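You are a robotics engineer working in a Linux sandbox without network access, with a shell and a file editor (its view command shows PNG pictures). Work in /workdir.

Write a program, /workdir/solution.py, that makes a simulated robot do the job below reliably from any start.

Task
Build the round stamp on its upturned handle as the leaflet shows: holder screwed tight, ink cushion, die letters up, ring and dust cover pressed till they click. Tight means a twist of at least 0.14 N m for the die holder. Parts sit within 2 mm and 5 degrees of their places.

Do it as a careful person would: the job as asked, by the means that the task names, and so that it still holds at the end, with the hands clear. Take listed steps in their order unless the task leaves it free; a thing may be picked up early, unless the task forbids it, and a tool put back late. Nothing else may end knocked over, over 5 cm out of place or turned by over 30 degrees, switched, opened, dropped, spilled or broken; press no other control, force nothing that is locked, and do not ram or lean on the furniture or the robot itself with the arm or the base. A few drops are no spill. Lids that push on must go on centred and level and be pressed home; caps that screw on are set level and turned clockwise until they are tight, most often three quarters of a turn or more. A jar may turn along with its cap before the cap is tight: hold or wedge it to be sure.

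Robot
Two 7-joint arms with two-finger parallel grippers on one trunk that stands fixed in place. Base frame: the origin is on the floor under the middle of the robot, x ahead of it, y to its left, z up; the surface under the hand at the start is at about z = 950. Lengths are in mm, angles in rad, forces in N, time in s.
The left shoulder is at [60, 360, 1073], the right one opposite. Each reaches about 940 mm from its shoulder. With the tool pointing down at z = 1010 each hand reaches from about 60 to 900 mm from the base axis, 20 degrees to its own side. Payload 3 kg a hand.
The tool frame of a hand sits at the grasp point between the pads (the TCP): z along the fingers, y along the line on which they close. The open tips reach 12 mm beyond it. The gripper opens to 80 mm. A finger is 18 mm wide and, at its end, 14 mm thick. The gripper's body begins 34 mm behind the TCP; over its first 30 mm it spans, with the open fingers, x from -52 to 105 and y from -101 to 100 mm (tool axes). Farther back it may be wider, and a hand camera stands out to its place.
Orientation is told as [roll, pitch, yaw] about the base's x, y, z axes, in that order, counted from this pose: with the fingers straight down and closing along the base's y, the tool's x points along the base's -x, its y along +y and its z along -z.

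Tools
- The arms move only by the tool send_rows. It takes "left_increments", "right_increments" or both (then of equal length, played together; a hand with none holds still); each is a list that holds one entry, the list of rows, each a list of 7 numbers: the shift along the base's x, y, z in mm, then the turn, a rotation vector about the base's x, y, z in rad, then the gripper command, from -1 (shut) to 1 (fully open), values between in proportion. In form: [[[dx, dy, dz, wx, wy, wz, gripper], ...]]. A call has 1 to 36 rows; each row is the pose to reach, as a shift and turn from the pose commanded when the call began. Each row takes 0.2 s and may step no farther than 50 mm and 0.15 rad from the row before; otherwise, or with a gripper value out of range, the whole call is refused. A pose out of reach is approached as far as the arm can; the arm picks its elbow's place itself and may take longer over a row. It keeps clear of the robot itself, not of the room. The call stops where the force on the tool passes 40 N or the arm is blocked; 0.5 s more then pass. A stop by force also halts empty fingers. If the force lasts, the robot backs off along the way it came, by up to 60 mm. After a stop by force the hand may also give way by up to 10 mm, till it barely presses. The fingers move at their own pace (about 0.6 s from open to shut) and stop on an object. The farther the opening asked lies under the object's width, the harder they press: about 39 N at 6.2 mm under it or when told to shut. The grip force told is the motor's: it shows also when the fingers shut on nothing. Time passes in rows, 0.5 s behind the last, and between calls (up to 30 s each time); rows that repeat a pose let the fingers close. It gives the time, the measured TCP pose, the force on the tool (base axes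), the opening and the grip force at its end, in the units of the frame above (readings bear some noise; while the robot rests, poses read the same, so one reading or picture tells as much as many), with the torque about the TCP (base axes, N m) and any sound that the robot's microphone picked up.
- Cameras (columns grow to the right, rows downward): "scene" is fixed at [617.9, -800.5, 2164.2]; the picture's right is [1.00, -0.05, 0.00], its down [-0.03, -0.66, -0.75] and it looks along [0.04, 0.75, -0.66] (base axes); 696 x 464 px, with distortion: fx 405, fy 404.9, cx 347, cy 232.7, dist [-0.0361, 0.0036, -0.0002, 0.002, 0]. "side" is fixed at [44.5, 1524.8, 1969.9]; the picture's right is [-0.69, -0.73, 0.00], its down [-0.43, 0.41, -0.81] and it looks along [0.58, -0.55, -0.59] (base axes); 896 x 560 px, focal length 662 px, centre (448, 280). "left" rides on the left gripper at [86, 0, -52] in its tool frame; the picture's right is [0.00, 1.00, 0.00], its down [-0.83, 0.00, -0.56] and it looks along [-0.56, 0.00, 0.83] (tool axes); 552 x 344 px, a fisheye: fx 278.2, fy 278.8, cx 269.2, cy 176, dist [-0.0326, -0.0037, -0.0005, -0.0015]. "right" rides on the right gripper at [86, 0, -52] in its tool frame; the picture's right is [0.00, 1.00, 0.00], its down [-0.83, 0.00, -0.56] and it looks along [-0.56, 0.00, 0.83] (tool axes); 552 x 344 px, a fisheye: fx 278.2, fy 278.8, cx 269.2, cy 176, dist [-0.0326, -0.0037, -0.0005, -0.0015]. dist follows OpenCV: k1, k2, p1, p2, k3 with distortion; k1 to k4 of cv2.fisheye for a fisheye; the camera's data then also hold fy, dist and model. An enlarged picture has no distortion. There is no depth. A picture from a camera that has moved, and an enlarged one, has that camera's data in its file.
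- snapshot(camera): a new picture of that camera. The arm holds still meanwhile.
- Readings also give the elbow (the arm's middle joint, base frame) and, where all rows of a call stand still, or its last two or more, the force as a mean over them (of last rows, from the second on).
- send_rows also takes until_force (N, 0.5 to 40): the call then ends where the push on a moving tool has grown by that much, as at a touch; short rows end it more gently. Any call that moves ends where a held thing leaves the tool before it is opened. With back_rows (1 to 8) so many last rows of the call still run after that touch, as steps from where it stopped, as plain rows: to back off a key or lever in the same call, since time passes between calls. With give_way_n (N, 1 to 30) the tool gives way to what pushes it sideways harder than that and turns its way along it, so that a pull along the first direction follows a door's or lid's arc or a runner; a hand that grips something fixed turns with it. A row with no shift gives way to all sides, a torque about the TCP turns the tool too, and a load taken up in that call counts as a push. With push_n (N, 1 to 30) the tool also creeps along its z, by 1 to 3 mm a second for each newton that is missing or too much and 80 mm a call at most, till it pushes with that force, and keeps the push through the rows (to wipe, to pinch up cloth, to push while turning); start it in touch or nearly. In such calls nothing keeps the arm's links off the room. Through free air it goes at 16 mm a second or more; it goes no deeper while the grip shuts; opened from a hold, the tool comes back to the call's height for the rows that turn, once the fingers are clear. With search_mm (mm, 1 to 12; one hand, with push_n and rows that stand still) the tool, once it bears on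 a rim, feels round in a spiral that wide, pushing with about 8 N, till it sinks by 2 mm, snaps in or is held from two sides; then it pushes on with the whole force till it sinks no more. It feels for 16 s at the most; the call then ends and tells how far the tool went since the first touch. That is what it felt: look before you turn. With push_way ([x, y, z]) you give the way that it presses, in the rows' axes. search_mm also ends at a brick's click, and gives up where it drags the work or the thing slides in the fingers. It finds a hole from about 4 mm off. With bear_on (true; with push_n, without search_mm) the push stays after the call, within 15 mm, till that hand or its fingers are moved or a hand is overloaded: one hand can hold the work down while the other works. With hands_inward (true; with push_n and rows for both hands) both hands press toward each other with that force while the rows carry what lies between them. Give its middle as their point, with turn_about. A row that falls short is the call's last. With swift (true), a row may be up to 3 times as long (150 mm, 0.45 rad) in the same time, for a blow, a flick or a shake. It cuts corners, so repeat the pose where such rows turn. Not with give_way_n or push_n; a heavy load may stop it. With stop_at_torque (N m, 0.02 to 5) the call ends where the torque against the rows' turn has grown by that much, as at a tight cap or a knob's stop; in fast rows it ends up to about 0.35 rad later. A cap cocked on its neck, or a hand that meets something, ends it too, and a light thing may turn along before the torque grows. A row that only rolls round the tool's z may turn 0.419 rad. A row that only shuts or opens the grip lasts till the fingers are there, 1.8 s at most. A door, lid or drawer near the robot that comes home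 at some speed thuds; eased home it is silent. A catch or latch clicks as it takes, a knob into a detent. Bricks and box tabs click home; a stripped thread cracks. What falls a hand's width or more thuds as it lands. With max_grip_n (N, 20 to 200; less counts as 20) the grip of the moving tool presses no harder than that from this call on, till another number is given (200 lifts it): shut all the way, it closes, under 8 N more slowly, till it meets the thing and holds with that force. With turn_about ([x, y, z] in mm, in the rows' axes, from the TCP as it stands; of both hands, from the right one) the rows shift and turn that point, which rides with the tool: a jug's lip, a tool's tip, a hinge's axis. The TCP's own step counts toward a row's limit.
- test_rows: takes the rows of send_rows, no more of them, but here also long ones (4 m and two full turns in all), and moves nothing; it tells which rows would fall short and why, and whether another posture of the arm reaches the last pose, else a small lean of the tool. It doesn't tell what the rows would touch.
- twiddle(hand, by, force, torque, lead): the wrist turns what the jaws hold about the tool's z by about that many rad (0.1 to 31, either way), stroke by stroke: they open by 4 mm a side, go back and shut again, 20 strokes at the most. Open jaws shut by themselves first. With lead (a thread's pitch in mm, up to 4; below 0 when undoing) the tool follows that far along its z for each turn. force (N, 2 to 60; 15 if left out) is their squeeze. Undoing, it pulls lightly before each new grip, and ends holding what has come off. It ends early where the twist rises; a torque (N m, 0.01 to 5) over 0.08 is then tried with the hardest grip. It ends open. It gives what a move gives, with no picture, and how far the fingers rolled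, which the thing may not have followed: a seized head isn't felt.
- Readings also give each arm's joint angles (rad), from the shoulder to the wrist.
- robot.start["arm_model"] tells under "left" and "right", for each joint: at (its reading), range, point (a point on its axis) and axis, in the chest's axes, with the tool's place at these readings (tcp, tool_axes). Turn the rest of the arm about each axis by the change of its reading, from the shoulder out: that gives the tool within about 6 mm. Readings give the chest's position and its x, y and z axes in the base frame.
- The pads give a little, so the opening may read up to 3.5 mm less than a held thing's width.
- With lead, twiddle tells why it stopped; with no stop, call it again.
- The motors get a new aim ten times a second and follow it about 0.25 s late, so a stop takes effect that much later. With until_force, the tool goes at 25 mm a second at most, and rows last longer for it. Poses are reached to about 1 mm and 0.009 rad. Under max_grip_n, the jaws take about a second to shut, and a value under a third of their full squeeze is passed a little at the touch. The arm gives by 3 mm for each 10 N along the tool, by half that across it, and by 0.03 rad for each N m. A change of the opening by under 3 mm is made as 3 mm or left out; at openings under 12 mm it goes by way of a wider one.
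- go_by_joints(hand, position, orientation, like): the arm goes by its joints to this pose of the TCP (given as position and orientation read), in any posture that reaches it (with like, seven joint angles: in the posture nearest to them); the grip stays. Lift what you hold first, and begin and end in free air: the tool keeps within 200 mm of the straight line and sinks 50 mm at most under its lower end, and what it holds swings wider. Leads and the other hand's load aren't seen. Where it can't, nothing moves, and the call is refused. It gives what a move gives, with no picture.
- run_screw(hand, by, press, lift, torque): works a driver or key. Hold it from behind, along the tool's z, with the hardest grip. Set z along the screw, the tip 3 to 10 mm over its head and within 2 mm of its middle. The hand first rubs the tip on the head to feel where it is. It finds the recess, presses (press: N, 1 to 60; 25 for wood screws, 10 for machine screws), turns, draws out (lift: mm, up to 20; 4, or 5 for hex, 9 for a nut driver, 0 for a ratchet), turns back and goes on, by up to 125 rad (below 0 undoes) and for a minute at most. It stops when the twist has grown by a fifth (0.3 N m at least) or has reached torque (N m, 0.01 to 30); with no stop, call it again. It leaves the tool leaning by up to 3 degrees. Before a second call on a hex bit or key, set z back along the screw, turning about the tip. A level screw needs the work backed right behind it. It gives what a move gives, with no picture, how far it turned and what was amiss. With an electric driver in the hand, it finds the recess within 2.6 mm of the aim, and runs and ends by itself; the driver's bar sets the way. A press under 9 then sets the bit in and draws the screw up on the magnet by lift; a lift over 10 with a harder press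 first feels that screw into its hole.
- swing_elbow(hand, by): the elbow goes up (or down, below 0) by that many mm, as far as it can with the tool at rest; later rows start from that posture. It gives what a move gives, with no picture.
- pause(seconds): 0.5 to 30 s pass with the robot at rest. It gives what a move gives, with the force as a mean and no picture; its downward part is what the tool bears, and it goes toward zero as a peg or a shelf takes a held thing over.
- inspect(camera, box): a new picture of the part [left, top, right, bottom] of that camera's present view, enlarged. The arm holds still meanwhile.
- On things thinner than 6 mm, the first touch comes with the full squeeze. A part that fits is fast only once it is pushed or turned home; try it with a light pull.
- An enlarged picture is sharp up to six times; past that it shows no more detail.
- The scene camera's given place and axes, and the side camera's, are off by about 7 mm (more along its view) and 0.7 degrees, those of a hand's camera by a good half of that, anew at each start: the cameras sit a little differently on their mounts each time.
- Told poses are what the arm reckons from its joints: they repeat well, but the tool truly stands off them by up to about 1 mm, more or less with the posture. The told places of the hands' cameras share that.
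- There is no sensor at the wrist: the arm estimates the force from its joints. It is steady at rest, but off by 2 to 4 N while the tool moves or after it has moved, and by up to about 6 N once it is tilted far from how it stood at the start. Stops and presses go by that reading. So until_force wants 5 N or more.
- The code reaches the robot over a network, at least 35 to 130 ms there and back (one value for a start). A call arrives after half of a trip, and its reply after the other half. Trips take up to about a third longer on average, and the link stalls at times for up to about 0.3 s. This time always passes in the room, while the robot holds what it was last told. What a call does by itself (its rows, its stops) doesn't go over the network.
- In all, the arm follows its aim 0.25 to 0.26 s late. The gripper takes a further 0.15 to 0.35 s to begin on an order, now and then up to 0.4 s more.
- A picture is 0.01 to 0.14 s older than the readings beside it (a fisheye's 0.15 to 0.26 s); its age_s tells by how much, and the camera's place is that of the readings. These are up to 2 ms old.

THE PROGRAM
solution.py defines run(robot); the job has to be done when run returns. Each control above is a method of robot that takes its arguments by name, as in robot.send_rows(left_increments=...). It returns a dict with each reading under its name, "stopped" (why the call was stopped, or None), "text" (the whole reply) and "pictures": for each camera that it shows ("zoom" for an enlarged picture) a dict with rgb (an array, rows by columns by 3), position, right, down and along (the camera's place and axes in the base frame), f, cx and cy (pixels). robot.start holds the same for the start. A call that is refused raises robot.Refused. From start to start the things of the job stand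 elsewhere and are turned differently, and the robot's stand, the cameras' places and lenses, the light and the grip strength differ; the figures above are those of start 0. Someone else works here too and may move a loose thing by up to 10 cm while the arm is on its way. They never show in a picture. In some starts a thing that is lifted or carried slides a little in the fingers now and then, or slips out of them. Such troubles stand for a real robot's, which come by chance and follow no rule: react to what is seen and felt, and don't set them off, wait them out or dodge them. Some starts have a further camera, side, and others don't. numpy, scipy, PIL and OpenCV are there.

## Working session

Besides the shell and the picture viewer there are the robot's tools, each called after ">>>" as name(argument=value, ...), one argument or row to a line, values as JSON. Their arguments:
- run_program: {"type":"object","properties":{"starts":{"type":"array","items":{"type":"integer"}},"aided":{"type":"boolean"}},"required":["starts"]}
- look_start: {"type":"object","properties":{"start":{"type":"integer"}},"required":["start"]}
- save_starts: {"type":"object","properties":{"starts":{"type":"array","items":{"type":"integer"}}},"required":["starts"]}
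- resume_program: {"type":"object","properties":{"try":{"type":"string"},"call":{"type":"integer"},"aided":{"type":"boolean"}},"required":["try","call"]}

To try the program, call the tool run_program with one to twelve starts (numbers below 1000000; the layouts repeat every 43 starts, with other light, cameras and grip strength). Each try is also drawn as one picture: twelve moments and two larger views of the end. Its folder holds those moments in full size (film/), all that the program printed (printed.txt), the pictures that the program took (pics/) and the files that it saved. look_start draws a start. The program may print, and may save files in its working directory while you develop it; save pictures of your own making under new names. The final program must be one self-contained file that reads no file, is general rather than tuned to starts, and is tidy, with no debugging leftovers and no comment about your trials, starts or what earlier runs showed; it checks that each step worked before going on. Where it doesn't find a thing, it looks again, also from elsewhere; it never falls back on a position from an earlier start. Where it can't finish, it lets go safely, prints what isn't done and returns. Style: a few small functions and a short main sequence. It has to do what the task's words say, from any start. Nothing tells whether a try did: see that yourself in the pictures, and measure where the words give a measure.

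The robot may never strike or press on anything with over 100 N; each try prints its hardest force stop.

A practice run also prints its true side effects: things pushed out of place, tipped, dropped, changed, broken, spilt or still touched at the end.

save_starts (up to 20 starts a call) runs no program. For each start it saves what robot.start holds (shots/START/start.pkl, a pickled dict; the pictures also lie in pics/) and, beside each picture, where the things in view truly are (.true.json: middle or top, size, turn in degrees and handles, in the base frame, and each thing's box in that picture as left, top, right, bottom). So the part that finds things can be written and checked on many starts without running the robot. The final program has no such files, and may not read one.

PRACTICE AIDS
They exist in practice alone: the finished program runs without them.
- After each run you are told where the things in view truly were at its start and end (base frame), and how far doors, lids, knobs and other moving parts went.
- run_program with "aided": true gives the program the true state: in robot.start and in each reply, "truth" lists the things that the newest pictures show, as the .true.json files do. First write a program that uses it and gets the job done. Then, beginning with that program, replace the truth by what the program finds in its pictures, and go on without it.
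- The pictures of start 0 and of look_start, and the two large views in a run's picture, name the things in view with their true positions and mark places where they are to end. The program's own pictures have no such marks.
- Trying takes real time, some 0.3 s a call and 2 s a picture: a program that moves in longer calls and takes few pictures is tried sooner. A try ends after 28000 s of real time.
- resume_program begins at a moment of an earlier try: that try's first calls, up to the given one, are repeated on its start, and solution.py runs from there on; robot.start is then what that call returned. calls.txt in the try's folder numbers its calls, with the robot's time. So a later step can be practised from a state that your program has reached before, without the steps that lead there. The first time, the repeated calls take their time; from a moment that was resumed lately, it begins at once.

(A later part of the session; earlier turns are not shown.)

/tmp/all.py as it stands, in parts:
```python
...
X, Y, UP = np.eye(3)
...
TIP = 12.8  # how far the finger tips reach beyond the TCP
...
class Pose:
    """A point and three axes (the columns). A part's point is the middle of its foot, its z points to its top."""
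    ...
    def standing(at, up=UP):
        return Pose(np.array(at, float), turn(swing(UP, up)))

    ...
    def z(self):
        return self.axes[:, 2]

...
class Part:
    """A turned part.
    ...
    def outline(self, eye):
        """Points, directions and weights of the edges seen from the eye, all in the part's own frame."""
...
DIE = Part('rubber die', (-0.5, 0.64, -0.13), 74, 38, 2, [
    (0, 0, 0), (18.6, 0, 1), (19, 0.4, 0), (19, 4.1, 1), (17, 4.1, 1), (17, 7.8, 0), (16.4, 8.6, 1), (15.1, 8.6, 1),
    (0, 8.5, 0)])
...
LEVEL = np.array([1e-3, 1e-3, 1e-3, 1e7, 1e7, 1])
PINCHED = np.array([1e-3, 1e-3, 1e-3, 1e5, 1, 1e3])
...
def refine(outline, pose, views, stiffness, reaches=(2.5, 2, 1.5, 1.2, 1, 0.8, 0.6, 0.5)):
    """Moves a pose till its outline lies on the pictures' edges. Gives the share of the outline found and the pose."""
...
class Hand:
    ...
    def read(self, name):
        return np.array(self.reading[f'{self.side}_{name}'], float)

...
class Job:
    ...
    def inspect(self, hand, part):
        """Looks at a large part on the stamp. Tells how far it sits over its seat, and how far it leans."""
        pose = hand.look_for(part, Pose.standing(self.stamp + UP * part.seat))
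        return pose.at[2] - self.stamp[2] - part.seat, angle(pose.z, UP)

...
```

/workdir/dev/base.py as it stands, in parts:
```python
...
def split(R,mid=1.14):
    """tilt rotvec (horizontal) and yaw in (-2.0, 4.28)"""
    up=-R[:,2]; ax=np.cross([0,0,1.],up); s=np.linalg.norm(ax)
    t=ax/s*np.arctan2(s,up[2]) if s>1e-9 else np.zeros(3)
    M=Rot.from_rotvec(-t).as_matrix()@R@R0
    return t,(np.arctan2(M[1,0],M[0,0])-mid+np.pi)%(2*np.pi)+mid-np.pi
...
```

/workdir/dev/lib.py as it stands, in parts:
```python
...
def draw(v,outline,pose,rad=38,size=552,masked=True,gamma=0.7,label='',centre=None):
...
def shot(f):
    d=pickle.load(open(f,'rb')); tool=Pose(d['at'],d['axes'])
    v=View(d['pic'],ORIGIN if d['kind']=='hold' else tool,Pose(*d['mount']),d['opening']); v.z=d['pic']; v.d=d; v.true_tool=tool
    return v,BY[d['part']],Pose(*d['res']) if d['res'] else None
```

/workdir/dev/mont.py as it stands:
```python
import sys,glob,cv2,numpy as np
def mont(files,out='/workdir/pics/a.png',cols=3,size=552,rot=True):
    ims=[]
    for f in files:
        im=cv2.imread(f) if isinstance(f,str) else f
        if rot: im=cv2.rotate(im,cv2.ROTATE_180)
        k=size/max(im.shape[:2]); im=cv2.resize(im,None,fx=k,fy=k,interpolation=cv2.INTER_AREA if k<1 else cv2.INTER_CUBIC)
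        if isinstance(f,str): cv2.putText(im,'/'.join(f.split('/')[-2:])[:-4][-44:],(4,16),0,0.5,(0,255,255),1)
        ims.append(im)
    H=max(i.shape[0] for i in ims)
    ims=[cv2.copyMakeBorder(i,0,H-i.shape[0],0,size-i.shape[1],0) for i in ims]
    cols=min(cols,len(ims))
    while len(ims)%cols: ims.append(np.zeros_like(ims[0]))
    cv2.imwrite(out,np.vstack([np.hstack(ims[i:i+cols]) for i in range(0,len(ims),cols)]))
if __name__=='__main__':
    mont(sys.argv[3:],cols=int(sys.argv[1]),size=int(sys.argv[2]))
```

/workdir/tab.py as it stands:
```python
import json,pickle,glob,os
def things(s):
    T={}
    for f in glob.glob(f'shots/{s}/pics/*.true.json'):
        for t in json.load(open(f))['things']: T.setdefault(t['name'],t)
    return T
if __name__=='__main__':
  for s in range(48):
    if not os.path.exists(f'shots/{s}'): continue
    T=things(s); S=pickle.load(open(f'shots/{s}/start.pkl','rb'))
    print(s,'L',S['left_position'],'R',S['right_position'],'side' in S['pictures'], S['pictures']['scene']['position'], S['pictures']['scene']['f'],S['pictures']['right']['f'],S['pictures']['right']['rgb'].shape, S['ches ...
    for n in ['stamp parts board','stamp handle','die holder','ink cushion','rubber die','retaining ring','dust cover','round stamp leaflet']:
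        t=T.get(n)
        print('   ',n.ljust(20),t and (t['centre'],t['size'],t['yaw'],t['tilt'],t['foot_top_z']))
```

```bash
cd /workdir && for r in 014 015; do echo "=========== $r"; cut -c1-230 runs/${r}_start37/printed.txt; done
```

```text
=========== 014
   unload t=402.5 p=[330.5, -59.2, 1030.2] o=[0.006, 0.0, -1.002] F=[1.8, 0.0, 10.5] T=[0.14, 0.26, 0.07] w=42
   unload t=403.4 p=[330.4, -59.3, 1030.3] o=[0.004, 0.0, -1.002] F=[1.6, -1.7, 6.4] T=[0.14, 0.2, 0.07] w=42.
   unload t=404.4 p=[329.6, -60.2, 1030.4] o=[-0.002, 0.0, -1.002] F=[0.9, -1.5, 2.8] T=[0.05, 0.19, 0.04] w=4
pushed t=415.7 p=[331.1, -58.5, 1034.4] o=[0.002, 0.0, 1.402] F=[-1.6, -2.1, 13.6] T=[-0.17, 0.23, -0.02] w=42.6 ff=36.2 stop=None []  [331.0, -61.0, 982.0] 108.0 [331.0, -61.0, 1016.0] -44.0 rel 208.0 False
turn15 t=417.5 p=[331.8, -58.8, 1033.9] o=[0.002, -0.004, 1.039] F=[-0.8, -1.6, 15.8] T=[-0.17, 0.2, 0.09] w=42.6 ff=35.9 stop=None []  [331.0, -61.0, 982.0] 107.0 [331.0, -61.0, 1016.0] -65.0 rel 188.0 False
turn15 t=419.4 p=[331.6, -57.6, 1034.1] o=[0.005, -0.009, 0.681] F=[0.6, 1.9, 16.1] T=[-0.18, 0.25, 0.11] w=42.6 ff=36.0 stop=None []  [330.0, -59.0, 982.0] 99.0 [330.0, -59.0, 1016.0] -86.0 rel 175.0 False
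turn15 t=421.2 p=[331.2, -57.5, 1034.0] o=[0.004, -0.004, 0.321] F=[1.0, -0.2, 14.6] T=[-0.05, 0.35, 0.11] w=42.6 ff=35.8 stop=None []  [329.0, -58.0, 982.0] 80.0 [329.0, -58.0, 1016.0] -106.0 rel 174.0 False
turn15 t=423.1 p=[331.7, -58.0, 1034.0] o=[0.007, -0.007, -0.042] F=[1.9, -0.1, 14.1] T=[-0.24, 0.32, 0.06] w=42.6 ff=36.2 stop=None []  [329.0, -58.0, 982.0] 60.0 [329.0, -58.0, 1016.0] -127.0 rel 173.0 False
turn15 t=424.9 p=[332.1, -58.3, 1033.9] o=[0.007, 0.0, -0.4] F=[3.7, -1.6, 12.5] T=[-0.29, 0.42, 0.09] w=42.6 ff=35.8 stop=None []  [330.0, -58.0, 982.0] 39.0 [330.0, -58.0, 1016.0] -147.0 rel 174.0 False
   unload t=426.0 p=[331.8, -58.3, 1033.9] o=[0.007, 0.0, -0.402] F=[3.3, -0.2, 7.4] T=[-0.17, 0.59, 0.02] w=4
   unload t=427.0 p=[331.7, -58.5, 1034.0] o=[0.009, 0.0, -0.402] F=[3.7, -0.4, 3.3] T=[-0.11, 0.52, 0.01] w=4
pushed t=437.7 p=[331.5, -57.7, 1033.7] o=[-0.011, -0.012, 1.396] F=[-1.7, -5.3, 24.8] T=[-0.07, 0.24, 0.06] w=42.9 ff=35.8 stop=None []  [331.0, -57.0, 982.0] 39.0 [331.0, -57.0, 1016.0] -148.0 rel 173.0 False
turn25 t=439.5 p=[332.8, -56.6, 1033.6] o=[-0.005, -0.016, 1.037] F=[1.8, 1.1, 23.6] T=[-0.05, 0.31, 0.18] w=42.9 ff=36.0 stop=None []  [333.0, -56.0, 982.0] 23.0 [333.0, -56.0, 1016.0] -168.0 rel 169.0 False
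turn25 t=441.4 p=[332.5, -56.3, 1033.4] o=[-0.003, -0.015, 0.679] F=[1.5, -0.9, 25.8] T=[0.03, 0.33, 0.19] w=42.9 ff=35.8 stop=None []  [333.0, -56.0, 982.0] 6.0 [333.0, -56.0, 1016.0] 171.0 rel 165.0 False
turn25 t=443.4 p=[332.2, -55.8, 1032.9] o=[0.002, -0.012, 0.316] F=[0.3, 1.4, 24.4] T=[0.04, 0.32, 0.01] w=42.9 ff=36.2 stop=None []  [333.0, -56.0, 982.0] -15.0 [333.0, -56.0, 1016.0] 151.0 rel 166.0 False
turn25 t=445.3 p=[332.5, -56.6, 1032.8] o=[0.005, -0.012, -0.04] F=[-0.1, -2.6, 24.6] T=[-0.02, 0.23, 0.17] w=42.9 ff=35.8 stop=None []  [333.0, -57.0, 982.0] -35.0 [333.0, -57.0, 1016.0] 130.0 rel 165.0 False
turn25 t=447.1 p=[332.6, -56.8, 1032.6] o=[0.007, -0.009, -0.401] F=[3.0, -1.5, 24.4] T=[-0.1, 0.22, 0.1] w=42.9 ff=35.9 stop=None []  [333.0, -57.0, 982.0] -56.0 [333.0, -57.0, 1016.0] 110.0 rel 166.0 False
   unload t=448.2 p=[332.6, -56.9, 1032.6] o=[0.007, -0.007, -0.405] F=[3.2, 0.1, 11.2] T=[0.03, 0.14, 0.0] w=
   unload t=449.2 p=[331.8, -57.8, 1032.7] o=[0.005, -0.005, -0.405] F=[2.5, -0.9, 5.3] T=[0.17, 0.23, 0.03] w
   unload t=450.1 p=[331.4, -58.2, 1032.7] o=[0.005, -0.003, -0.407] F=[2.4, -0.9, 3.7] T=[0.15, 0.23, 0.02] w
pushed t=460.3 p=[331.9, -57.8, 1033.6] o=[-0.011, -0.007, 1.394] F=[-4.2, -5.4, 29.4] T=[-0.15, 0.19, 0.11] w=42.8 ff=36.0 stop=None []  [332.0, -58.0, 982.0] -55.0 [332.0, -58.0, 1016.0] 110.0 rel 165.0 False
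turn30 t=462.1 p=[332.7, -56.1, 1032.1] o=[-0.007, -0.014, 1.046] F=[1.4, -0.4, 28.7] T=[-0.2, 0.34, 0.32] w=42.6 ff=35.7 stop=None []  [332.0, -57.0, 982.0] -71.0 [332.0, -57.0, 1016.0] 93.0 rel 164.0 False
turn30 t=464.0 p=[333.0, -55.8, 1031.8] o=[-0.003, -0.013, 0.684] F=[2.0, -2.1, 29.1] T=[-0.12, 0.37, 0.14] w=42.6 ff=35.3 stop=None []  [332.0, -56.0, 982.0] -91.0 [332.0, -56.0, 1016.0] 72.0 rel 163.0 False
turn30 t=465.9 p=[332.9, -55.5, 1031.5] o=[0.0, -0.012, 0.326] F=[1.1, -3.5, 29.5] T=[0.07, 0.26, 0.28] w=42.6 ff=35.7 stop=None []  [332.0, -56.0, 982.0] -110.0 [332.0, -56.0, 1016.0] 52.0 rel 162.0 False
turn30 t=467.7 p=[333.1, -55.7, 1031.1] o=[0.007, -0.012, -0.033] F=[2.2, -0.4, 29.4] T=[0.08, 0.21, 0.1] w=42.6 ff=35.5 stop=None []  [332.0, -56.0, 982.0] -130.0 [332.0, -56.0, 1016.0] 32.0 rel 162.0 False
turn30 t=469.6 p=[333.1, -56.5, 1030.8] o=[0.01, -0.005, -0.396] F=[1.4, -1.2, 28.4] T=[-0.26, 0.31, 0.24] w=42.6 ff=35.1 stop=None []  [332.0, -56.0, 982.0] -151.0 [332.0, -56.0, 1016.0] 11.0 rel 162.0 False
=========== 015
free 0.05 [0.05, 0.6, 0.6, 0.04]
free 0.08 [0.03, 0.1, 0.21, 0.54]
free 0.12 [0.3, 0.6, 0.6, 0.59]
free 0.16 [0.6, 0.6, 0.6, 0.6]
t=570.1 p=[380.5, -78.0, 1102.0] o=[0.023, -1.471, -1.591] F=[-0.6, 0.2, -1.0] T=[0.35, -0.37, 0.18] w=44.6 ff=35.0 stop=None []
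held Tz 0.1 0.18 yaw 1.505  -42.0 120.0 rel 162.0 []
step Tz 0.37 -0.18 yaw 1.437  -42.0 116.0 rel 158.0 []
step Tz 0.26 -0.15 yaw 1.37  -42.0 113.0 rel 155.0 []
step Tz 0.72 -0.6 yaw 1.311  -45.0 109.0 rel 154.0 []
step Tz 0.9 -0.74 yaw 1.246  -48.0 106.0 rel 154.0 []
step Tz 1.01 -0.95 yaw 1.18  -51.0 103.0 rel 154.0 []
step Tz 0.93 -0.75 yaw 1.103  -55.0 99.0 rel 154.0 []
step Tz 0.73 -0.79 yaw 1.035  -59.0 95.0 rel 154.0 []
step Tz 0.78 -0.94 yaw 0.963  -63.0 91.0 rel 154.0 []
step Tz 1.03 -0.99 yaw 0.897  -67.0 87.0 rel 154.0 []
step Tz 0.72 -0.78 yaw 0.822  -71.0 83.0 rel 154.0 []
step Tz 0.73 -0.86 yaw 0.75  -75.0 79.0 rel 154.0 []
step Tz 0.76 -0.78 yaw 0.675  -80.0 75.0 rel 155.0 []
step Tz 0.71 -0.92 yaw 0.6  -84.0 70.0 rel 154.0 []
step Tz 0.98 -1.07 yaw 0.536  -88.0 67.0 rel 155.0 []
step Tz 0.91 -0.61 yaw 0.455  -92.0 62.0 rel 154.0 []
step Tz 0.64 -0.48 yaw 0.388  -96.0 58.0 rel 154.0 []
step Tz 0.94 -0.58 yaw 0.317  -100.0 54.0 rel 154.0 []
step Tz 0.99 -0.82 yaw 0.249  -104.0 50.0 rel 154.0 []
step Tz 0.71 -0.59 yaw 0.169  -108.0 46.0 rel 154.0 []
step Tz 0.78 -0.77 yaw 0.107  -112.0 42.0 rel 154.0 []
step Tz 0.73 -0.72 yaw 0.035  -116.0 38.0 rel 154.0 []
step Tz 0.78 -0.83 yaw -0.033  -120.0 34.0 rel 154.0 []
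step Tz 1.08 -0.91 yaw -0.098  -124.0 31.0 rel 155.0 []
step Tz 1.06 -0.92 yaw -0.173  -128.0 26.0 rel 154.0 []
```

```bash
cd /workdir && cat > solution.py <<'EOF'
import numpy as np
np.set_printoptions(precision=2, suppress=True, linewidth=200)
def run(robot):
    def go(rows, **o):
        return robot.send_rows(left_increments=[[[*map(float,r[:3]),0,0,float(r[3]),-1] for r in rows]], **o)
    def line(d, n, still=2):
        return [np.array(d)*(k+1)/n for k in range(n)]+[np.array(d,float)]*still
    def show(tag, r):
        T={t['name']:t for t in robot.inspect(camera='left',box=[150,60,400,300])['truth']}
        a,b=T['stamp handle'],T['die holder']
        print(tag, r['t'], np.array(r['left_position']), r['left_orientation'], np.array(r['left_ft_force']), 'rel',(b['yaw']-a['yaw'])%360, a['centre'][:2], r['stopped'] and r['stopped'][:60])
    def lift():
        go(line([0,0,24,0],4))
    def down():
        go(line([0,0,-24,0],16),until_force=6); return go([[0,0,0,0]]*10,push_n=30)
    lift(); show('up',go(line([0,0,0,4.5],12))); show('push',down())
    show('fast',go(line([0,0,0,-4.1],10,0),push_n=30))
    lift(); go(line([0,0,0,4.1],12)); show('push',down())
    for k in range(4):
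        show(f'deeper {k}',go(line([0,0,-0.9,0],1)))
        show('  turn',go(line([0,0,0,-1.0],7,0)))
EOF
```

```text
(no output)
```

>>> resume_program(
  try="runs/026_start37",
  call=212,
  aided=true,
)

```text
start 37: the program ran to its end; ended at 472 s after 29 calls; force stops 0; side effects: rs holder is still touched; picture: runs/028_start37/film.png
truly, at the start (base frame, mm): stamp handle middle [589.0, 132.0, 982.0], turned -75.0 degrees; ink cushion middle [585.0, -83.0, 973.0], turned -91.0 degrees; rubber die middle [584.0, -163.0, 974.0], turned -91.0 degrees; die holder middle [583.0, 17.0, 971.0], turned 80.0 degrees; retaining ring middle [665.0, -11.0, 966.0], turned -142.0 degrees; dust cover middle [692.0, -133.0, 968.0], turned 26.0 degrees; round stamp leaflet middle [670.0, 393.0, 1083.0], turned -93.0 degrees; invoice book middle [478.0, 200.0, 954.0], turned -90.0 degrees; copia fiel stamp middle [458.0, -100.0, 980.0], turned -90.0 degrees; ink pad middle [470.0, -230.0, 957.0], turned -90.0 degrees; pagado stamp middle [458.0, 0.0, 980.0], turned -90.0 degrees; red jar lid middle [915.0, 184.0, 1124.0], turned -90.0 degrees; order book middle [478.0, 400.0, 954.0], turned -90.0 degrees; highlighter middle [887.0, 174.0, 1051.0], turned 19.0 degrees; stamp parts board middle [625.0, -84.0, 960.0], turned -91.0 degrees; highlighter middle [895.0, 206.0, 1038.0], turned -48.0 degrees
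truly, at the end (base frame, mm): stamp handle middle [323.0, -66.0, 982.0], turned -31.0 degrees; ink cushion middle [585.0, -83.0, 973.0], turned -91.0 degrees; rubber die middle [584.0, -163.0, 974.0], turned -91.0 degrees; die holder middle [323.0, -66.0, 1016.0], turned 142.0 degrees; retaining ring middle [665.0, -11.0, 966.0], turned -142.0 degrees; dust cover middle [692.0, -133.0, 968.0], turned 26.0 degrees; copia fiel stamp middle [458.0, -100.0, 980.0], turned -90.0 degrees; pagado stamp middle [458.0, 0.0, 980.0], turned -90.0 degrees; ink pad middle [470.0, -230.0, 957.0], turned -90.0 degrees; stamp parts board middle [625.0, -84.0, 960.0], turned -91.0 degrees; invoice book middle [478.0, 200.0, 954.0], turned -90.0 degrees
up 439.7 [ 323.3  -63.3 1038.3] [0.002, 0.003, 0.319] [-0.6  1.6 -1.4] rel 175.0 [324.0, -63.0] None
push 444.7 [ 324.2  -63.4 1028.7] [0.0, 0.0, 0.321] [-2.   5.4 27.1] rel 175.0 [325.0, -63.0] None
fast 448.3 [ 323.7  -66.1 1028.5] [0.005, 0.01, 2.505] [-5.1  1.5 30.5] rel 175.0 [323.0, -66.0] None
push 458.3 [ 324.2  -64.  1028.8] [-0.002, -0.003, 0.321] [-2.9  4.4 29.3] rel 175.0 [325.0, -64.0] None
deeper 0 459.6 [ 324.2  -64.1 1028.8] [-0.002, -0.003, 0.321] [-3.4  5.4 31.5] rel 175.0 [325.0, -64.0] None
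  turn 461.6 [ 324.1  -65.9 1028.9] [-0.002, -0.012, -0.679] [-0.3 -0.4 28.3] rel 175.0 [325.0, -66.0] None
deeper 1 462.9 [ 324.1  -65.9 1028.8] [-0.001, -0.014, -0.681] [ 0.6  0.4 30.3] rel 175.0 [325.0, -66.0] None
  turn 464.9 [ 324.   -66.8 1028.7] [0.0, -0.014, -1.675] [-1.5 -1.9 28.5] rel 175.0 [324.0, -67.0] None
deeper 2 466.1 [ 324.   -66.8 1028.6] [0.0, -0.012, -1.677] [-1.4 -0.2 30.8] rel 175.0 [324.0, -67.0] None
  turn 468.2 [ 323.4  -66.  1028.7] [0.005, 0.002, -2.674] [-5.1  0.2 31.9] rel 173.0 [323.0, -66.0] None
deeper 3 469.4 [ 323.5  -66.  1028.7] [0.005, 0.002, -2.677] [-4.9  0.7 32.1] rel 174.0 [323.0, -66.0] None
  turn 471.5 [ 323.7  -65.8 1028.7] [0.005, 0.012, 2.611] [-2.5 -0.3 28.5] rel 173.0 [323.0, -66.0] None
```

```bash
cd /workdir && python3 - <<'EOF'
s=open('solution.py').read()
s=s[:s.index("    lift(); show('up'")]+'''    lift(); go(line([0,0,0,4.5],12)); show('push',down())
    for dz in (0.6,1.0,1.4,1.8):
        show(f'creep {dz}',go(line([0,0,-dz*10,-1.1],10,0),push_n=30))
    go(line([0,0,12,0],4)); lift(); go(line([0,0,0,4.4],12)); go(line([0,0,-8,0],4)); show('push',down())
    for dz in (2,2,2,2):
        show(f'deeper {dz}',go([[0,0,-dz,0]]*2+[[0,0,-dz,-0.14*k] for k in range(1,8)]))
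'''
open('solution.py','w').write(s)
EOF
```

```text
(no output)
```

>>> resume_program(
  try="runs/026_start37",
  call=212,
  aided=true,
)

```text
start 37: the program ran to its end; ended at 477 s after 28 calls; force stops 1, the hardest at 44 N; side effects: rs holder is still touched; picture: runs/029_start37/film.png
truly, at the start (base frame, mm): stamp handle middle [589.0, 132.0, 982.0], turned -75.0 degrees; ink cushion middle [585.0, -83.0, 973.0], turned -91.0 degrees; rubber die middle [584.0, -163.0, 974.0], turned -91.0 degrees; die holder middle [583.0, 17.0, 971.0], turned 80.0 degrees; retaining ring middle [665.0, -11.0, 966.0], turned -142.0 degrees; dust cover middle [692.0, -133.0, 968.0], turned 26.0 degrees; round stamp leaflet middle [670.0, 393.0, 1083.0], turned -93.0 degrees; invoice book middle [478.0, 200.0, 954.0], turned -90.0 degrees; copia fiel stamp middle [458.0, -100.0, 980.0], turned -90.0 degrees; ink pad middle [470.0, -230.0, 957.0], turned -90.0 degrees; pagado stamp middle [458.0, 0.0, 980.0], turned -90.0 degrees; red jar lid middle [915.0, 184.0, 1124.0], turned -90.0 degrees; order book middle [478.0, 400.0, 954.0], turned -90.0 degrees; highlighter middle [887.0, 174.0, 1051.0], turned 19.0 degrees; stamp parts board middle [625.0, -84.0, 960.0], turned -91.0 degrees; highlighter middle [895.0, 206.0, 1038.0], turned -48.0 degrees
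truly, at the end (base frame, mm): stamp handle middle [323.0, -67.0, 982.0], turned 34.0 degrees; ink cushion middle [585.0, -83.0, 973.0], turned -91.0 degrees; rubber die middle [584.0, -163.0, 974.0], turned -91.0 degrees; die holder middle [323.0, -67.0, 1016.0], turned -157.0 degrees; retaining ring middle [665.0, -11.0, 966.0], turned -142.0 degrees; dust cover middle [692.0, -133.0, 968.0], turned 26.0 degrees; copia fiel stamp middle [458.0, -100.0, 980.0], turned -90.0 degrees; pagado stamp middle [458.0, 0.0, 980.0], turned -90.0 degrees; ink pad middle [470.0, -230.0, 957.0], turned -90.0 degrees; stamp parts board middle [625.0, -84.0, 960.0], turned -91.0 degrees; invoice book middle [478.0, 200.0, 954.0], turned -90.0 degrees
push 444.4 [ 324.2  -63.5 1028.8] [0.0, 0.0, 0.321] [-1.4  7.3 30.7] rel 175.0 [325.0, -63.0] None
creep 0.6 447.1 [ 324.2  -66.  1028.5] [-0.002, -0.014, -0.773] [-1.5  0.7 30.7] rel 175.0 [324.0, -66.0] None
creep 1.0 449.7 [ 323.8  -67.2 1028.9] [0.001, -0.009, -1.878] [-0.5  0.1 29.8] rel 175.0 [323.0, -68.0] None
creep 1.4 452.4 [ 323.6  -65.7 1028.8] [0.005, 0.004, -2.978] [-4.1  0.7 33.3] rel 174.0 [323.0, -66.0] None
creep 1.8 455.0 [ 323.6  -66.7 1028.7] [0.004, 0.014, 2.211] [-2.2  0.5 33.1] rel 175.0 [323.0, -66.0] None
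push 468.8 [ 324.2  -63.5 1028.7] [-0.002, -0.002, 0.314] [-3.5  4.2 27.8] rel 174.0 [325.0, -63.0] None
deeper 2 471.2 [ 324.3  -65.6 1028.8] [-0.002, -0.012, -0.655] [-0.9  0.6 29.8] rel 174.0 [325.0, -66.0] None
deeper 2 473.7 [ 324.   -67.8 1028.5] [0.002, -0.014, -1.633] [ 0.5 -5.6 31.8] rel 174.0 [324.0, -68.0] None
deeper 2 476.1 [ 323.4  -66.9 1029. ] [0.007, 0.001, -2.616] [-3.5 -0.9 37.2] rel 168.0 [323.0, -67.0] None
deeper 2 477.2 [ 323.5  -66.5 1029. ] [0.005, 0.003, -2.62] [-1.4  1.3  2.8] rel 169.0 [323.0, -67.0] stopped in row 3 (left hand): the force on the tool passed i
```

```bash
cd /workdir && grep -v "inexact" runs/026_start27/printed.txt | cut -c1-200 | sed -n '/#152 look/,$p'; cat runs/026_start27/calls.txt | tail -1
```

```text
1632.0 l #152 look die holder share=0.86 at=[ 511.73  -80.36 1004.08] d=[ 1.58 -2.4   0.08] tilt=0.0 err=[ 0.73 -0.36  0.33] ttilt=0 tyaw=-64.0
1640.9 l   send 14 {'until_force': 6} p [ 511.2  -80.1 1041.2] yaw=-1.59 F [0.3 1.6 1.2] Tz 0.04 w 36.4 STOP stopped in row 13 (left hand 
1642.6 l   send 6 {'until_force': 7} p [ 511.2  -80.1 1041.2] yaw=-1.59 F [0.3 1.6 1.2] Tz -0.01 w 36.4 STOP stopped in row 5 (left hand) 
1642.6 l lower 76.04501707361919 wanted 76.0 off [-0.36  0.04]
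1656.1 l   send 22 {'until_force': 6} p [ 512.1  -80.5 1036.7] yaw=-1.59 F [0.3 1.3 0.7] Tz 0.19 w 0.0 STOP stopped in row 21 (left hand 
1657.7 l   send 5 {'until_force': 7} p [ 512.   -80.5 1036.7] yaw=-1.59 F [0.5 1.  0.4] Tz 0.21 w 0.0 STOP stopped in row 5 (left hand) 
top -0.17947219058191877
1668.2 r #153 look rubber die share=0.89 at=[724.86 -79.67 970.29] d=[0.56 0.9  2.56] tilt=0.0 err=[-0.14  0.33  0.59] ttilt=0 tyaw=-90.0
1676.2 r   send 8 {'until_force': 6} p [724.7 -79.4 985.5] yaw=2.09 F [1.7 3.2 0.5] Tz 0.27 w 53.9  
1681.1 r grip rubber die [724.9 -79.8 985.2] lean [-0.01 -0.  ] yaw=2.09 w 35.0 F [1.6 2.7 1.4] 
1685.2 r #154 hold rubber die share=0.90 off=[-3.   -0.13  1.92] tilt=[3.25 0.  ] w=35.0 err=[ 0.54  3.13 -1.42] ttilt=1 tyaw=-131.0 
1688.1 r #155 hold rubber die share=0.90 off=[-2.27 -0.13  4.84] tilt=[ 3.54 -0.  ] w=31.1 err=[ 1.68  2.36 -1.94] ttilt=3 tyaw=-152.0 
1692.8 r   send 16 {'until_force': 6} p [ 509.7 -292.8  968.4] yaw=0.97 F [0.3 2.4 2.9] Tz 0.22 w 31.1 STOP stopped in row 13 (right han 
1694.5 r   send 7 {'until_force': 7} p [ 509.3 -292.9  967.8] yaw=0.97 F [0.7 2.1 3.2] Tz 0.18 w 31.1 STOP stopped in row 6 (right hand 
1700.2 r #156 look rubber die share=0.90 at=[ 508.41 -293.84  950.02] d=[-1.59 -1.84  0.02] tilt=0.0 err=[0.41 0.16 0.32] ttilt=0 tyaw=-152.0
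1704.7 r   send 9 {'until_force': 6} p [ 508.6 -294.1  965. ] yaw=1.05 F [-0.1  2.7  2.5] Tz 0.28 w 54.2  
1711.9 r grip rubber die [ 508.2 -293.6  964.3] lean [-0.  0.] yaw=1.05 w 35.0 F [0.1 4.  1.8] 
1716.0 r #157 hold rubber die share=0.89 off=[-3.25 -0.15  1.41] tilt=[ 3.68 -0.01] w=35.0 err=[ 1.1   3.26 -1.7 ] ttilt=1 tyaw=-133.0 
1719.0 r #158 hold rubber die share=0.89 off=[-2.85 -0.18  1.12] tilt=[ 3.14 -0.01] w=35.0 err=[ 1.5   1.62 -2.59] ttilt=4 tyaw=-156.0 
1723.9 r   send 16 {'until_force': 6} p [ 508.5 -293.5  964.3] yaw=0.97 F [0.4 3.  1.1] Tz 0.18 w 35.0 STOP stopped in row 14 (right han 
1725.6 r   send 7 {'until_force': 7} p [ 508.6 -293.5  964.3] yaw=0.97 F [0.3 2.7 1.1] Tz 0.15 w 35.0 STOP stopped in row 5 (right hand 
1730.8 r #159 look rubber die share=0.90 at=[ 508.04 -293.83  950.28] d=[-1.96 -1.83  0.28] tilt=0.0 err=[0.04 0.17 0.58] ttilt=0 tyaw=-156.0
1739.1 r   send 9 {'until_force': 6} p [ 507.7 -294.3  965.2] yaw=1.04 F [1.4 2.8 2.6] Tz 0.27 w 53.9  
1746.2 r grip rubber die [ 507.8 -294.4  965.2] lean [ 0. -0.] yaw=1.04 w 34.6 F [1.8 2.4 1.6] 
1750.3 r #160 hold rubber die share=0.90 off=[-3.27 -0.09  1.91] tilt=[ 2.5  -0.01] w=34.6 err=[ 1.14  3.3  -2.22] ttilt=0 tyaw=-137.0 
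1752.9 r   send 10 {} p [ 508.9 -294.3 1002.2] yaw=0.97 F [2.6 3.2 2.1] Tz 0.12 w 25.2 STOP the rubber die is not in the 
the rubber die is not in the fingers
survey  {'rubber die': array([ 502., -236.,  946.]), 'retaining ring': array([861.,  98., 951.]), 'die holder': array([ 509.,  -80., 1004.]), 'handle': array([509., -80., 950.]), 'ink cushion': array(
1828.2 r #177 look rubber die share=0.57 at=[ 505.89 -234.04  958.43] d=[ 2.86  3.03 12.6 ] tilt=11.0 err=[0.48 0.66 8.66] ttilt=180 tyaw=-180.0
1831.9 r #178 look rubber die share=0.57 at=[ 509.6  -238.46  965.33] d=[ 4.12 -5.12  6.98] tilt=0.0 err=[ 4.6  -4.46 15.63] ttilt=180 tyaw=-180.0
1840.0 r   send 9 {'until_force': 6} p [ 509.4 -238.4  979.9] yaw=2.36 F [0.3 2.  2.6] Tz 0.4 w 53.9  
1843.9 r   send 6 {} p [ 509.6 -238.5  980. ] yaw=2.36 F [0.2 2.2 2.8] Tz 0.38 w 0.0 STOP the rubber die is not in the 
1843.9 r grip rubber die [ 509.6 -238.5  980. ] lean [0.01 0.  ] yaw=2.36 w 0.0 F [0.2 2.2 2.8] the rubber die is not in the fingers
the rubber die is not in the fingers
survey  {'rubber die': array([ 503., -236.,  946.]), 'retaining ring': array([861.,  99., 951.]), 'dust cover': array([ 795., -101.,  954.]), 'die holder': array([ 510.,  -78., 1004.]), 'handle': arra
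1918.2 r #195 look rubber die share=0.52 at=[ 501.09 -237.99  956.39] d=[-1.98 -2.99 10.31] tilt=7.6 err=[-3.77 -4.54  6.65] ttilt=180 tyaw=-180.0
1921.5 r #196 look rubber die share=0.54 at=[ 504.38 -243.35  962.15] d=[ 3.2  -5.26  5.78] tilt=5.9 err=[-0.57 -9.79 12.43] ttilt=180 tyaw=-180.0
1929.6 r   send 9 {'until_force': 6} p [ 504.4 -245.1  976.8] yaw=1.57 F [1.5 5.  0.9] Tz 0.39 w 53.9  
1933.2 r   send 6 {} p [ 504.4 -245.1  976.9] yaw=1.57 F [1.4 4.7 0.9] Tz 0.4 w 0.0 STOP the rubber die is not in the 
1933.2 r grip rubber die [ 504.4 -245.1  976.9] lean [0.1  0.01] yaw=1.57 w 0.0 F [1.4 4.7 0.9] the rubber die is not in the fingers
the rubber die is not in the fingers
survey  {'rubber die': array([ 502., -237.,  946.]), 'retaining ring': array([861.,  98., 951.]), 'die holder': array([ 509.,  -78., 1004.]), 'handle': array([509., -78., 950.]), 'ink cushion': array(
2007.1 r #213 look rubber die share=0.51 at=[ 501.33 -238.07  956.36] d=[-1.05 -2.19 10.81] tilt=7.8 err=[-3.53 -4.63  6.62] ttilt=180 tyaw=-180.0
2010.4 r #214 look rubber die share=0.55 at=[ 504.29 -243.41  962.01] d=[ 2.85 -5.3   5.66] tilt=7.0 err=[-0.68 -9.93 12.28] ttilt=180 tyaw=-180.0
2018.4 r   send 9 {'until_force': 6} p [ 504.3 -245.4  976.7] yaw=1.58 F [0.5 2.6 4. ] Tz 0.2 w 53.9  
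2022.1 r   send 6 {} p [ 504.3 -245.4  976.7] yaw=1.58 F [1.  2.5 3.7] Tz 0.23 w 0.0 STOP the rubber die is not in the 
2022.1 r grip rubber die [ 504.3 -245.4  976.7] lean [0.13 0.01] yaw=1.58 w 0.0 F [1.  2.5 3.7] the rubber die is not in the fingers
the rubber die is not in the fingers
1001 2025.5 s send_rows
```

```bash
cd /workdir && cat > dev/t13.py <<'EOF'
from lib import *
ims=[]
for f in ['runs/026_start37/058_hold_die.pkl','runs/026_start27/154_hold_die.pkl','runs/026_start37/057_look_die.pkl','runs/026_start37/060_look_die.pkl','runs/026_start37/055_hold_cushion.pkl','runs/026_start27/177_look_die.pkl']:
    v,part,res=shot(f)
    if res is None: res=Pose(*v.d['guess'])
    ims.append(draw(v,lambda e:[a[:1] for a in part.outline(e)],res,rad=25,size=620,label=f,centre=res(part.middle)))
mont(ims,cols=3,size=620,rot=False)
EOF
python3 dev/t13.py
```

```text
(no output)
```

View /workdir/pics/a.png

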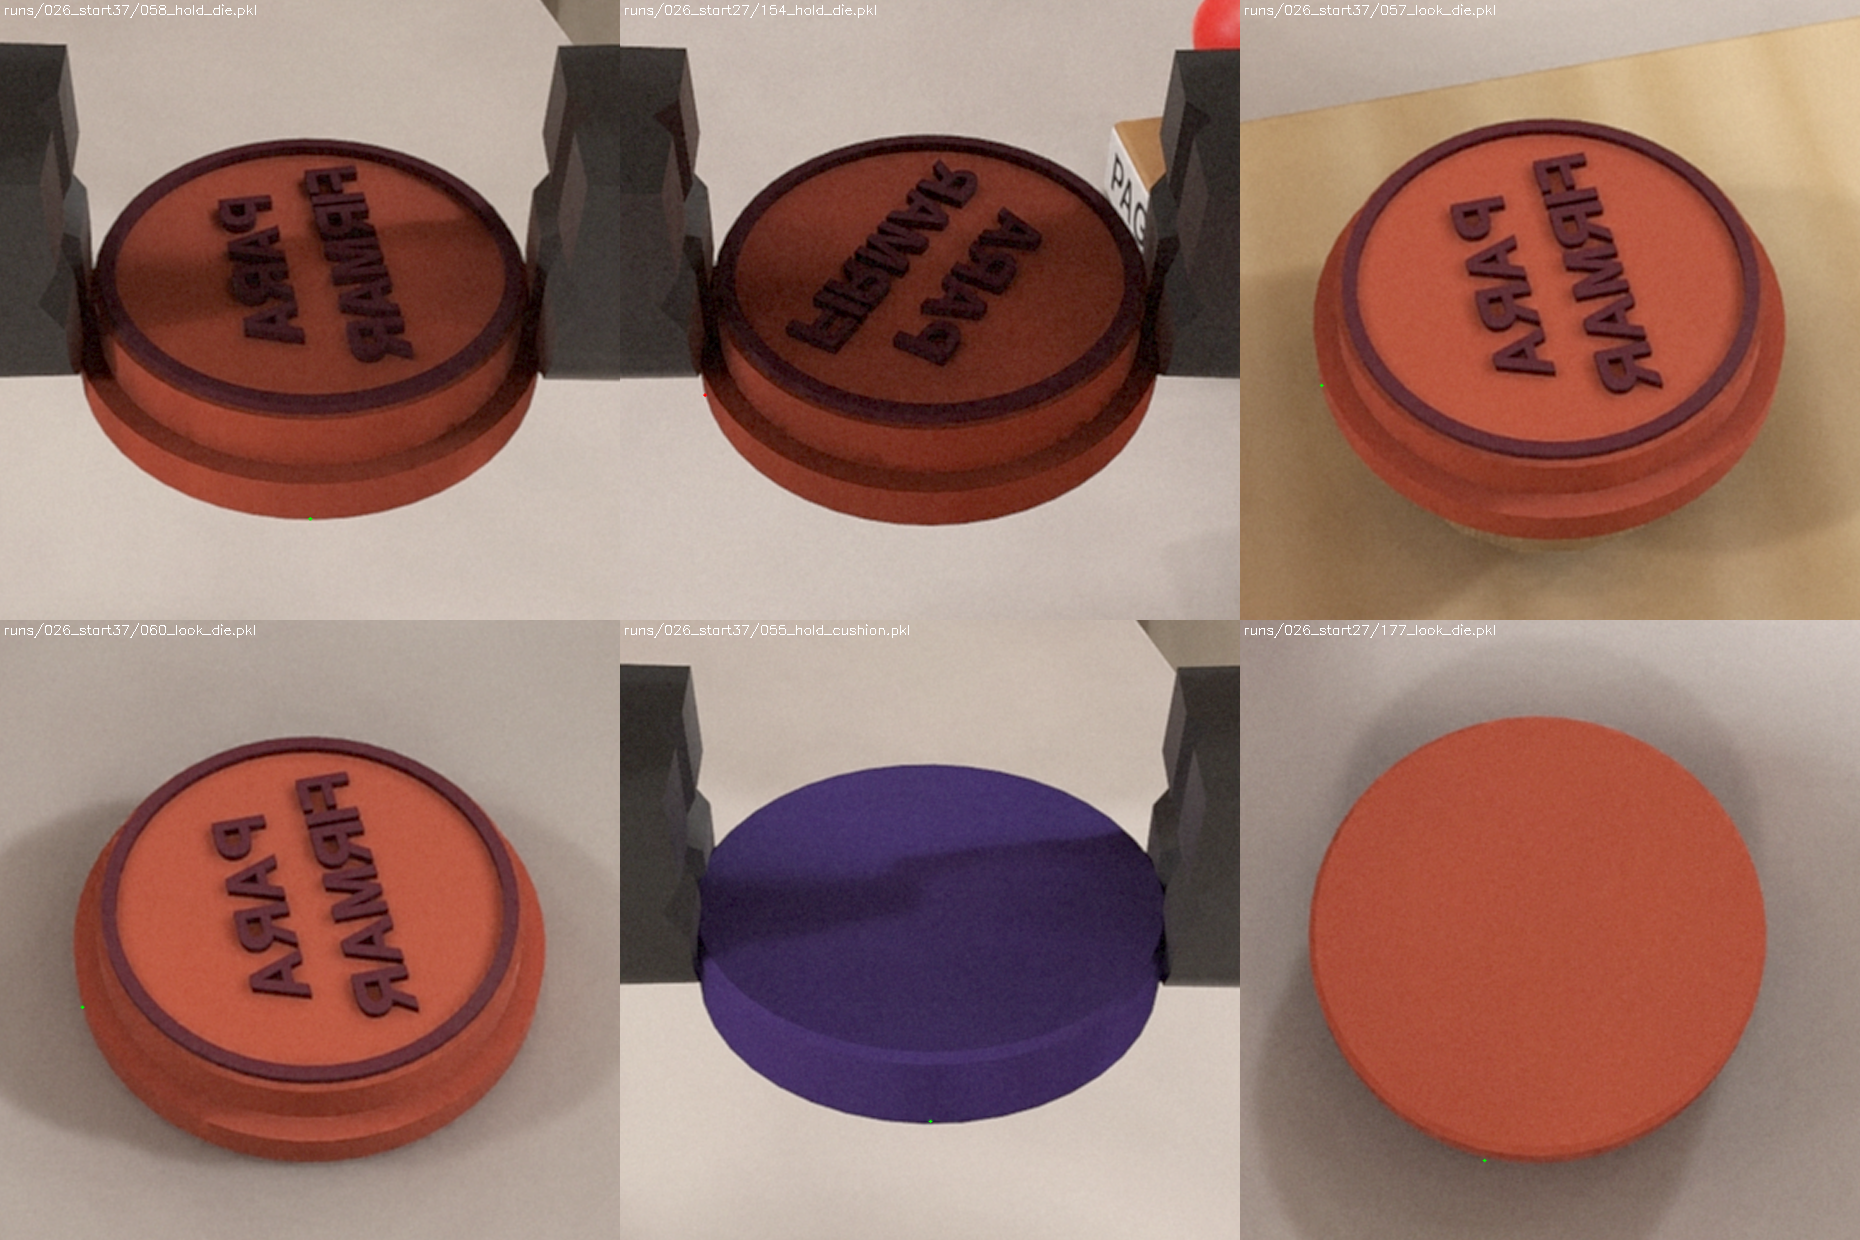

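```bash
cd /workdir && cat > dev/t14.py <<'EOF'
from lib import *
from scipy.optimize import minimize
fs=[f for f in sorted(glob.glob('runs/026_start*/*_die.pkl')) if int(f.split('/')[-1][:3])<170]
S=[shot(f) for f in fs]
def mk(p):
    c0,z1,r2,z2,c2,r3,r4,z3=p
    return Part('rubber die',(0,0,0),74,38,2,[(0,0,0),(19-c0,0,0),(19,c0,0),(19,z1,1),(r2,z1,0),(r2,z2-c2,0),(r2-c2,z2,0),(r3,z2,0),(r3,z3,1),(r4,z3,1),(r4,z2,1),(0,z2,0)])
def ev(part,show=False):
    tot=0
    for f,(v,_,res) in zip(fs,S):
        hold=v.d['kind']=='hold'
        if hold and v.opening<33: continue
        g=Pose.standing(UP*(TIP+2),-UP) if hold else res
        s,p=refine(part.outline,g,[v],PINCHED if hold else LEVEL,(1,0.8,0.5,0.3,0.3))
        tot+=s
        if show:
            w=v.true_tool*p if hold else p
            print(f[5:],round(s,2),p.at-g.at if hold else '',np.degrees(p.z[:2]),'err',w(UP*4.3)-v.d['truth']['rubber die']['centre'],v.d['truth']['rubber die']['size'])
    return tot
p=np.array([0.4,4.1,17,7.7,0.4,16.4,15.1,8.6]); ev(DIE,True); best=ev(mk(p),True)
for step in (0.4,0.2,0.2,0.1):
    for i in range(len(p)):
        for sg in (1,-1):
            while True:
                q=p.copy(); q[i]+=sg*step
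                if q[0]<0.05 or q[4]<0.05 or q[5]>q[2]-q[4]-0.02: break
                e=ev(mk(q))
                if e<=best: break
                p,best=q,e
    print(p,best)
ev(mk(p),True)
ims=[]
for k in (0,1,4):
    v,_,res=S[k]; hold=v.d['kind']=='hold'; g=Pose.standing(UP*(TIP+2),-UP) if hold else res
    s,q=refine(mk(p).outline,g,[v],PINCHED if hold else LEVEL,(1,0.8,0.5,0.3,0.3)); ims.append(draw(v,mk(p).outline,q,rad=22,size=620))
mont(ims,cols=3,size=620,rot=False)
EOF
time python3 dev/t14.py
```

```text
026_start27/153_look_die.pkl 0.81  [ 0. -0.] err [-0.12  0.28  0.7 ] [38.0, 38.0, 9.0]
026_start27/154_hold_die.pkl 0.82 [-3.04 -0.11  1.97] [3.38 0.  ] err [ 0.52  3.15 -1.47] [38.0, 38.0, 9.0]
026_start27/156_look_die.pkl 0.82  [-0. -0.] err [0.42 0.18 0.32] [38.0, 38.0, 9.0]
026_start27/157_hold_die.pkl 0.77 [-2.26 -0.19  1.08] [ 0.92 -0.  ] err [ 0.98  2.48 -1.37] [38.0, 38.0, 9.0]
026_start27/158_hold_die.pkl 0.76 [-2.65 -0.21  1.42] [ 1.44 -0.  ] err [ 1.46  1.53 -2.87] [38.0, 38.0, 9.0]
026_start27/159_look_die.pkl 0.82  [-0. -0.] err [0.03 0.17 0.6 ] [38.0, 38.0, 9.0]
026_start27/160_hold_die.pkl 0.81 [-3.38 -0.08  1.99] [ 2.69 -0.01] err [ 1.16  3.39 -2.3 ] [38.0, 38.0, 9.0]
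026_start37/057_look_die.pkl 0.82  [-0.  0.] err [-0.26 -0.02  0.83] [38.0, 38.0, 9.0]
026_start37/058_hold_die.pkl 0.83 [-3.89  0.06  2.32] [2.23 0.  ] err [-1.03 -2.48 -2.33] [38.0, 38.0, 9.0]
026_start37/059_hold_die.pkl 0.78 [-3.73 -0.01  2.22] [2.03 0.  ] err [ 0.71 -2.73 -2.16] [38.0, 38.0, 9.0]
026_start37/060_look_die.pkl 0.81  [0. 0.] err [-0.06  0.17  0.35] [38.0, 38.0, 9.0]
026_start37/061_hold_die.pkl 0.83 [-2.89  0.05  1.74] [ 2.33 -0.01] err [-0.82 -3.48 -1.43] [38.0, 38.0, 9.0]
026_start27/153_look_die.pkl 0.78  [ 0. -0.] err [ 0.02 -0.01  1.26] [38.0, 38.0, 9.0]
026_start27/154_hold_die.pkl 0.8 [-2.55 -0.11  1.51] [2.68 0.  ] err [ 0.44  2.73 -1.01] [38.0, 38.0, 9.0]
026_start27/156_look_die.pkl 0.8  [-0. -0.] err [ 0.29 -0.06  1.  ] [38.0, 38.0, 9.0]
026_start27/157_hold_die.pkl 0.7 [-1.59 -0.12  0.54] [ 0.37 -0.  ] err [ 0.79  1.87 -0.83] [38.0, 38.0, 9.0]
026_start27/158_hold_die.pkl 0.7 [-1.94 -0.16  0.83] [ 0.6 -0. ] err [ 1.09  1.05 -2.23] [38.0, 38.0, 9.0]
026_start27/159_look_die.pkl 0.8  [-0. -0.] err [-0.09 -0.04  1.23] [38.0, 38.0, 9.0]
026_start27/160_hold_die.pkl 0.76 [-2.85 -0.04  1.52] [ 2.09 -0.01] err [ 1.02  2.92 -1.82] [38.0, 38.0, 9.0]
026_start37/057_look_die.pkl 0.8  [0. 0.] err [-0.17  0.29  1.47] [38.0, 38.0, 9.0]
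026_start37/058_hold_die.pkl 0.8 [-3.55  0.08  2.03] [ 1.71 -0.  ] err [-0.93 -2.2  -2.03] [38.0, 38.0, 9.0]
026_start37/059_hold_die.pkl 0.81 [-3.5   0.03  2.  ] [1.71 0.  ] err [ 0.72 -2.53 -1.93] [38.0, 38.0, 9.0]
026_start37/060_look_die.pkl 0.8  [0. 0.] err [-0.04  0.5   1.08] [38.0, 38.0, 9.0]
026_start37/061_hold_die.pkl 0.81 [-2.38  0.08  1.31] [ 1.64 -0.01] err [-0.67 -3.04 -1.01] [38.0, 38.0, 9.0]
[ 0.4  3.7 17.   7.7  0.4 16.4 15.1  8.6] 9.639353106557513
[ 0.2  3.7 17.2  7.7  0.4 16.4 15.1  8.6] 9.791032047873422
[ 0.2  3.7 17.2  7.7  0.4 16.4 15.1  8.6] 9.791032047873422
[ 0.1  3.7 17.1  7.8  0.5 16.4 15.1  8.6] 9.961054727058666
026_start27/153_look_die.pkl 0.8  [ 0. -0.] err [-0.06  0.16  1.12] [38.0, 38.0, 9.0]
026_start27/154_hold_die.pkl 0.88 [-2.93 -0.11  1.75] [2.64 0.  ] err [ 0.51  3.1  -1.24] [38.0, 38.0, 9.0]
026_start27/156_look_die.pkl 0.84  [-0. -0.] err [0.38 0.11 0.77] [38.0, 38.0, 9.0]
026_start27/157_hold_die.pkl 0.73 [-2.24 -0.2   0.94] [ 0.53 -0.01] err [ 0.99  2.49 -1.23] [38.0, 38.0, 9.0]
026_start27/158_hold_die.pkl 0.74 [-2.46 -0.22  1.12] [ 0.77 -0.  ] err [ 1.41  1.42 -2.56] [38.0, 38.0, 9.0]
026_start27/159_look_die.pkl 0.83  [-0. -0.] err [0.   0.11 1.03] [38.0, 38.0, 9.0]
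026_start27/160_hold_die.pkl 0.84 [-3.14 -0.08  1.66] [ 1.74 -0.02] err [ 1.12  3.22 -1.97] [38.0, 38.0, 9.0]
026_start37/057_look_die.pkl 0.83  [0. 0.] err [-0.22  0.09  1.24] [38.0, 38.0, 9.0]
026_start37/058_hold_die.pkl 0.88 [-3.93  0.08  2.23] [1.59 0.  ] err [-1.03 -2.57 -2.24] [38.0, 38.0, 9.0]
026_start37/059_hold_die.pkl 0.87 [-3.94  0.04  2.25] [1.62 0.  ] err [ 0.77 -2.96 -2.2 ] [38.0, 38.0, 9.0]
026_start37/060_look_die.pkl 0.84  [0. 0.] err [-0.05  0.3   0.83] [38.0, 38.0, 9.0]
026_start37/061_hold_die.pkl 0.88 [-2.73  0.05  1.5 ] [ 1.47 -0.01] err [-0.8  -3.39 -1.19] [38.0, 38.0, 9.0]
real	0m8.611s
user	0m8.606s
sys	0m0.101s
```

```bash
cd /workdir && cat > dev/t15.py <<'EOF'
from lib import *
for name in ('die','cushion'):
    fs=[f for f in sorted(glob.glob(f'runs/026_start*/*_hold_{name}.pkl'))]
    S=[shot(f) for f in fs]
    for sq in ([1,1,1],[1,0.98,1],[1,0.96,1],[1,0.95,1],[1,0.94,1],[1.02,0.95,1],[1.02,0.96,1.02]):
        out=[]
        for f,(v,part,res) in zip(fs,S):
            if v.opening<33: continue
            def o(e):
                P,D,W=part.outline(e); return P*sq,D,W
            g=Pose.standing(UP*(TIP+part.tips),-UP)
            g=Pose(g.at,np.diag([-1.,1,-1]))
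            if name=='cushion': g=res
            s,p=refine(o,g,[v],PINCHED)
            e=v.true_tool.axes.T@((v.true_tool*p)(part.middle)-v.d['truth']['rubber die' if name=='die' else 'ink cushion']['centre'])
            out.append([s,*e,np.degrees(p.z[0]),v.opening])
        print(name,sq,np.mean(out,0),np.std(out,0))
EOF
time python3 dev/t15.py
```

```text
die [1, 1, 1] [ 0.89 -3.11 -0.13  1.98  2.74 34.94] [0.01 0.38 0.36 0.47 0.37 0.14]
die [1, 0.98, 1] [ 0.91 -1.72 -0.11  0.9   1.67 34.94] [0.01 0.37 0.36 0.5  0.35 0.14]
die [1, 0.96, 1] [ 0.91 -0.27 -0.08 -0.21  0.59 34.94] [0.01 0.37 0.36 0.48 0.32 0.14]
die [1, 0.95, 1] [ 0.9   0.43 -0.06 -0.74  0.13 34.94] [0.01 0.38 0.36 0.47 0.31 0.14]
die [1, 0.94, 1] [ 0.88  1.14 -0.04 -1.29 -0.34 34.94] [0.01 0.35 0.36 0.5  0.31 0.14]
die [1.02, 0.95, 1] [ 0.88  0.22 -0.05 -0.64 -0.67 34.94] [0.01 0.37 0.36 0.47 0.29 0.14]
die [1.02, 0.96, 1.02] [ 0.89 -0.66 -0.07  0.16 -0.25 34.94] [0.01 0.37 0.36 0.49 0.29 0.14]
cushion [1, 1, 1] [ 0.91 -0.64 -0.01  0.07  2.14 36.38] [0.03 0.56 0.52 0.53 5.19 0.04]
cushion [1, 0.98, 1] [ 0.9   0.5   0.   -0.83  1.32 36.38] [0.01 0.55 0.5  0.56 5.04 0.04]
cushion [1, 0.96, 1] [ 0.89  1.69  0.06 -1.78  0.43 36.38] [0.03 0.35 0.54 0.45 4.88 0.04]
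cushion [1, 0.95, 1] [ 0.89  2.54  0.13 -2.48 -0.5  36.38] [0.03 0.27 0.57 0.26 4.21 0.04]
cushion [1, 0.94, 1] [ 0.91  3.3   0.16 -3.1  -1.13 36.38] [0.03 0.19 0.58 0.22 4.19 0.04]
cushion [1.02, 0.95, 1] [ 0.9   2.41  0.13 -2.48 -1.47 36.38] [0.03 0.12 0.57 0.21 4.13 0.04]
cushion [1.02, 0.96, 1.02] [ 0.91  1.66  0.1  -1.81 -1.16 36.38] [0.03 0.11 0.56 0.23 4.21 0.04]
real	0m1.761s
user	0m1.869s
sys	0m0.060s
```

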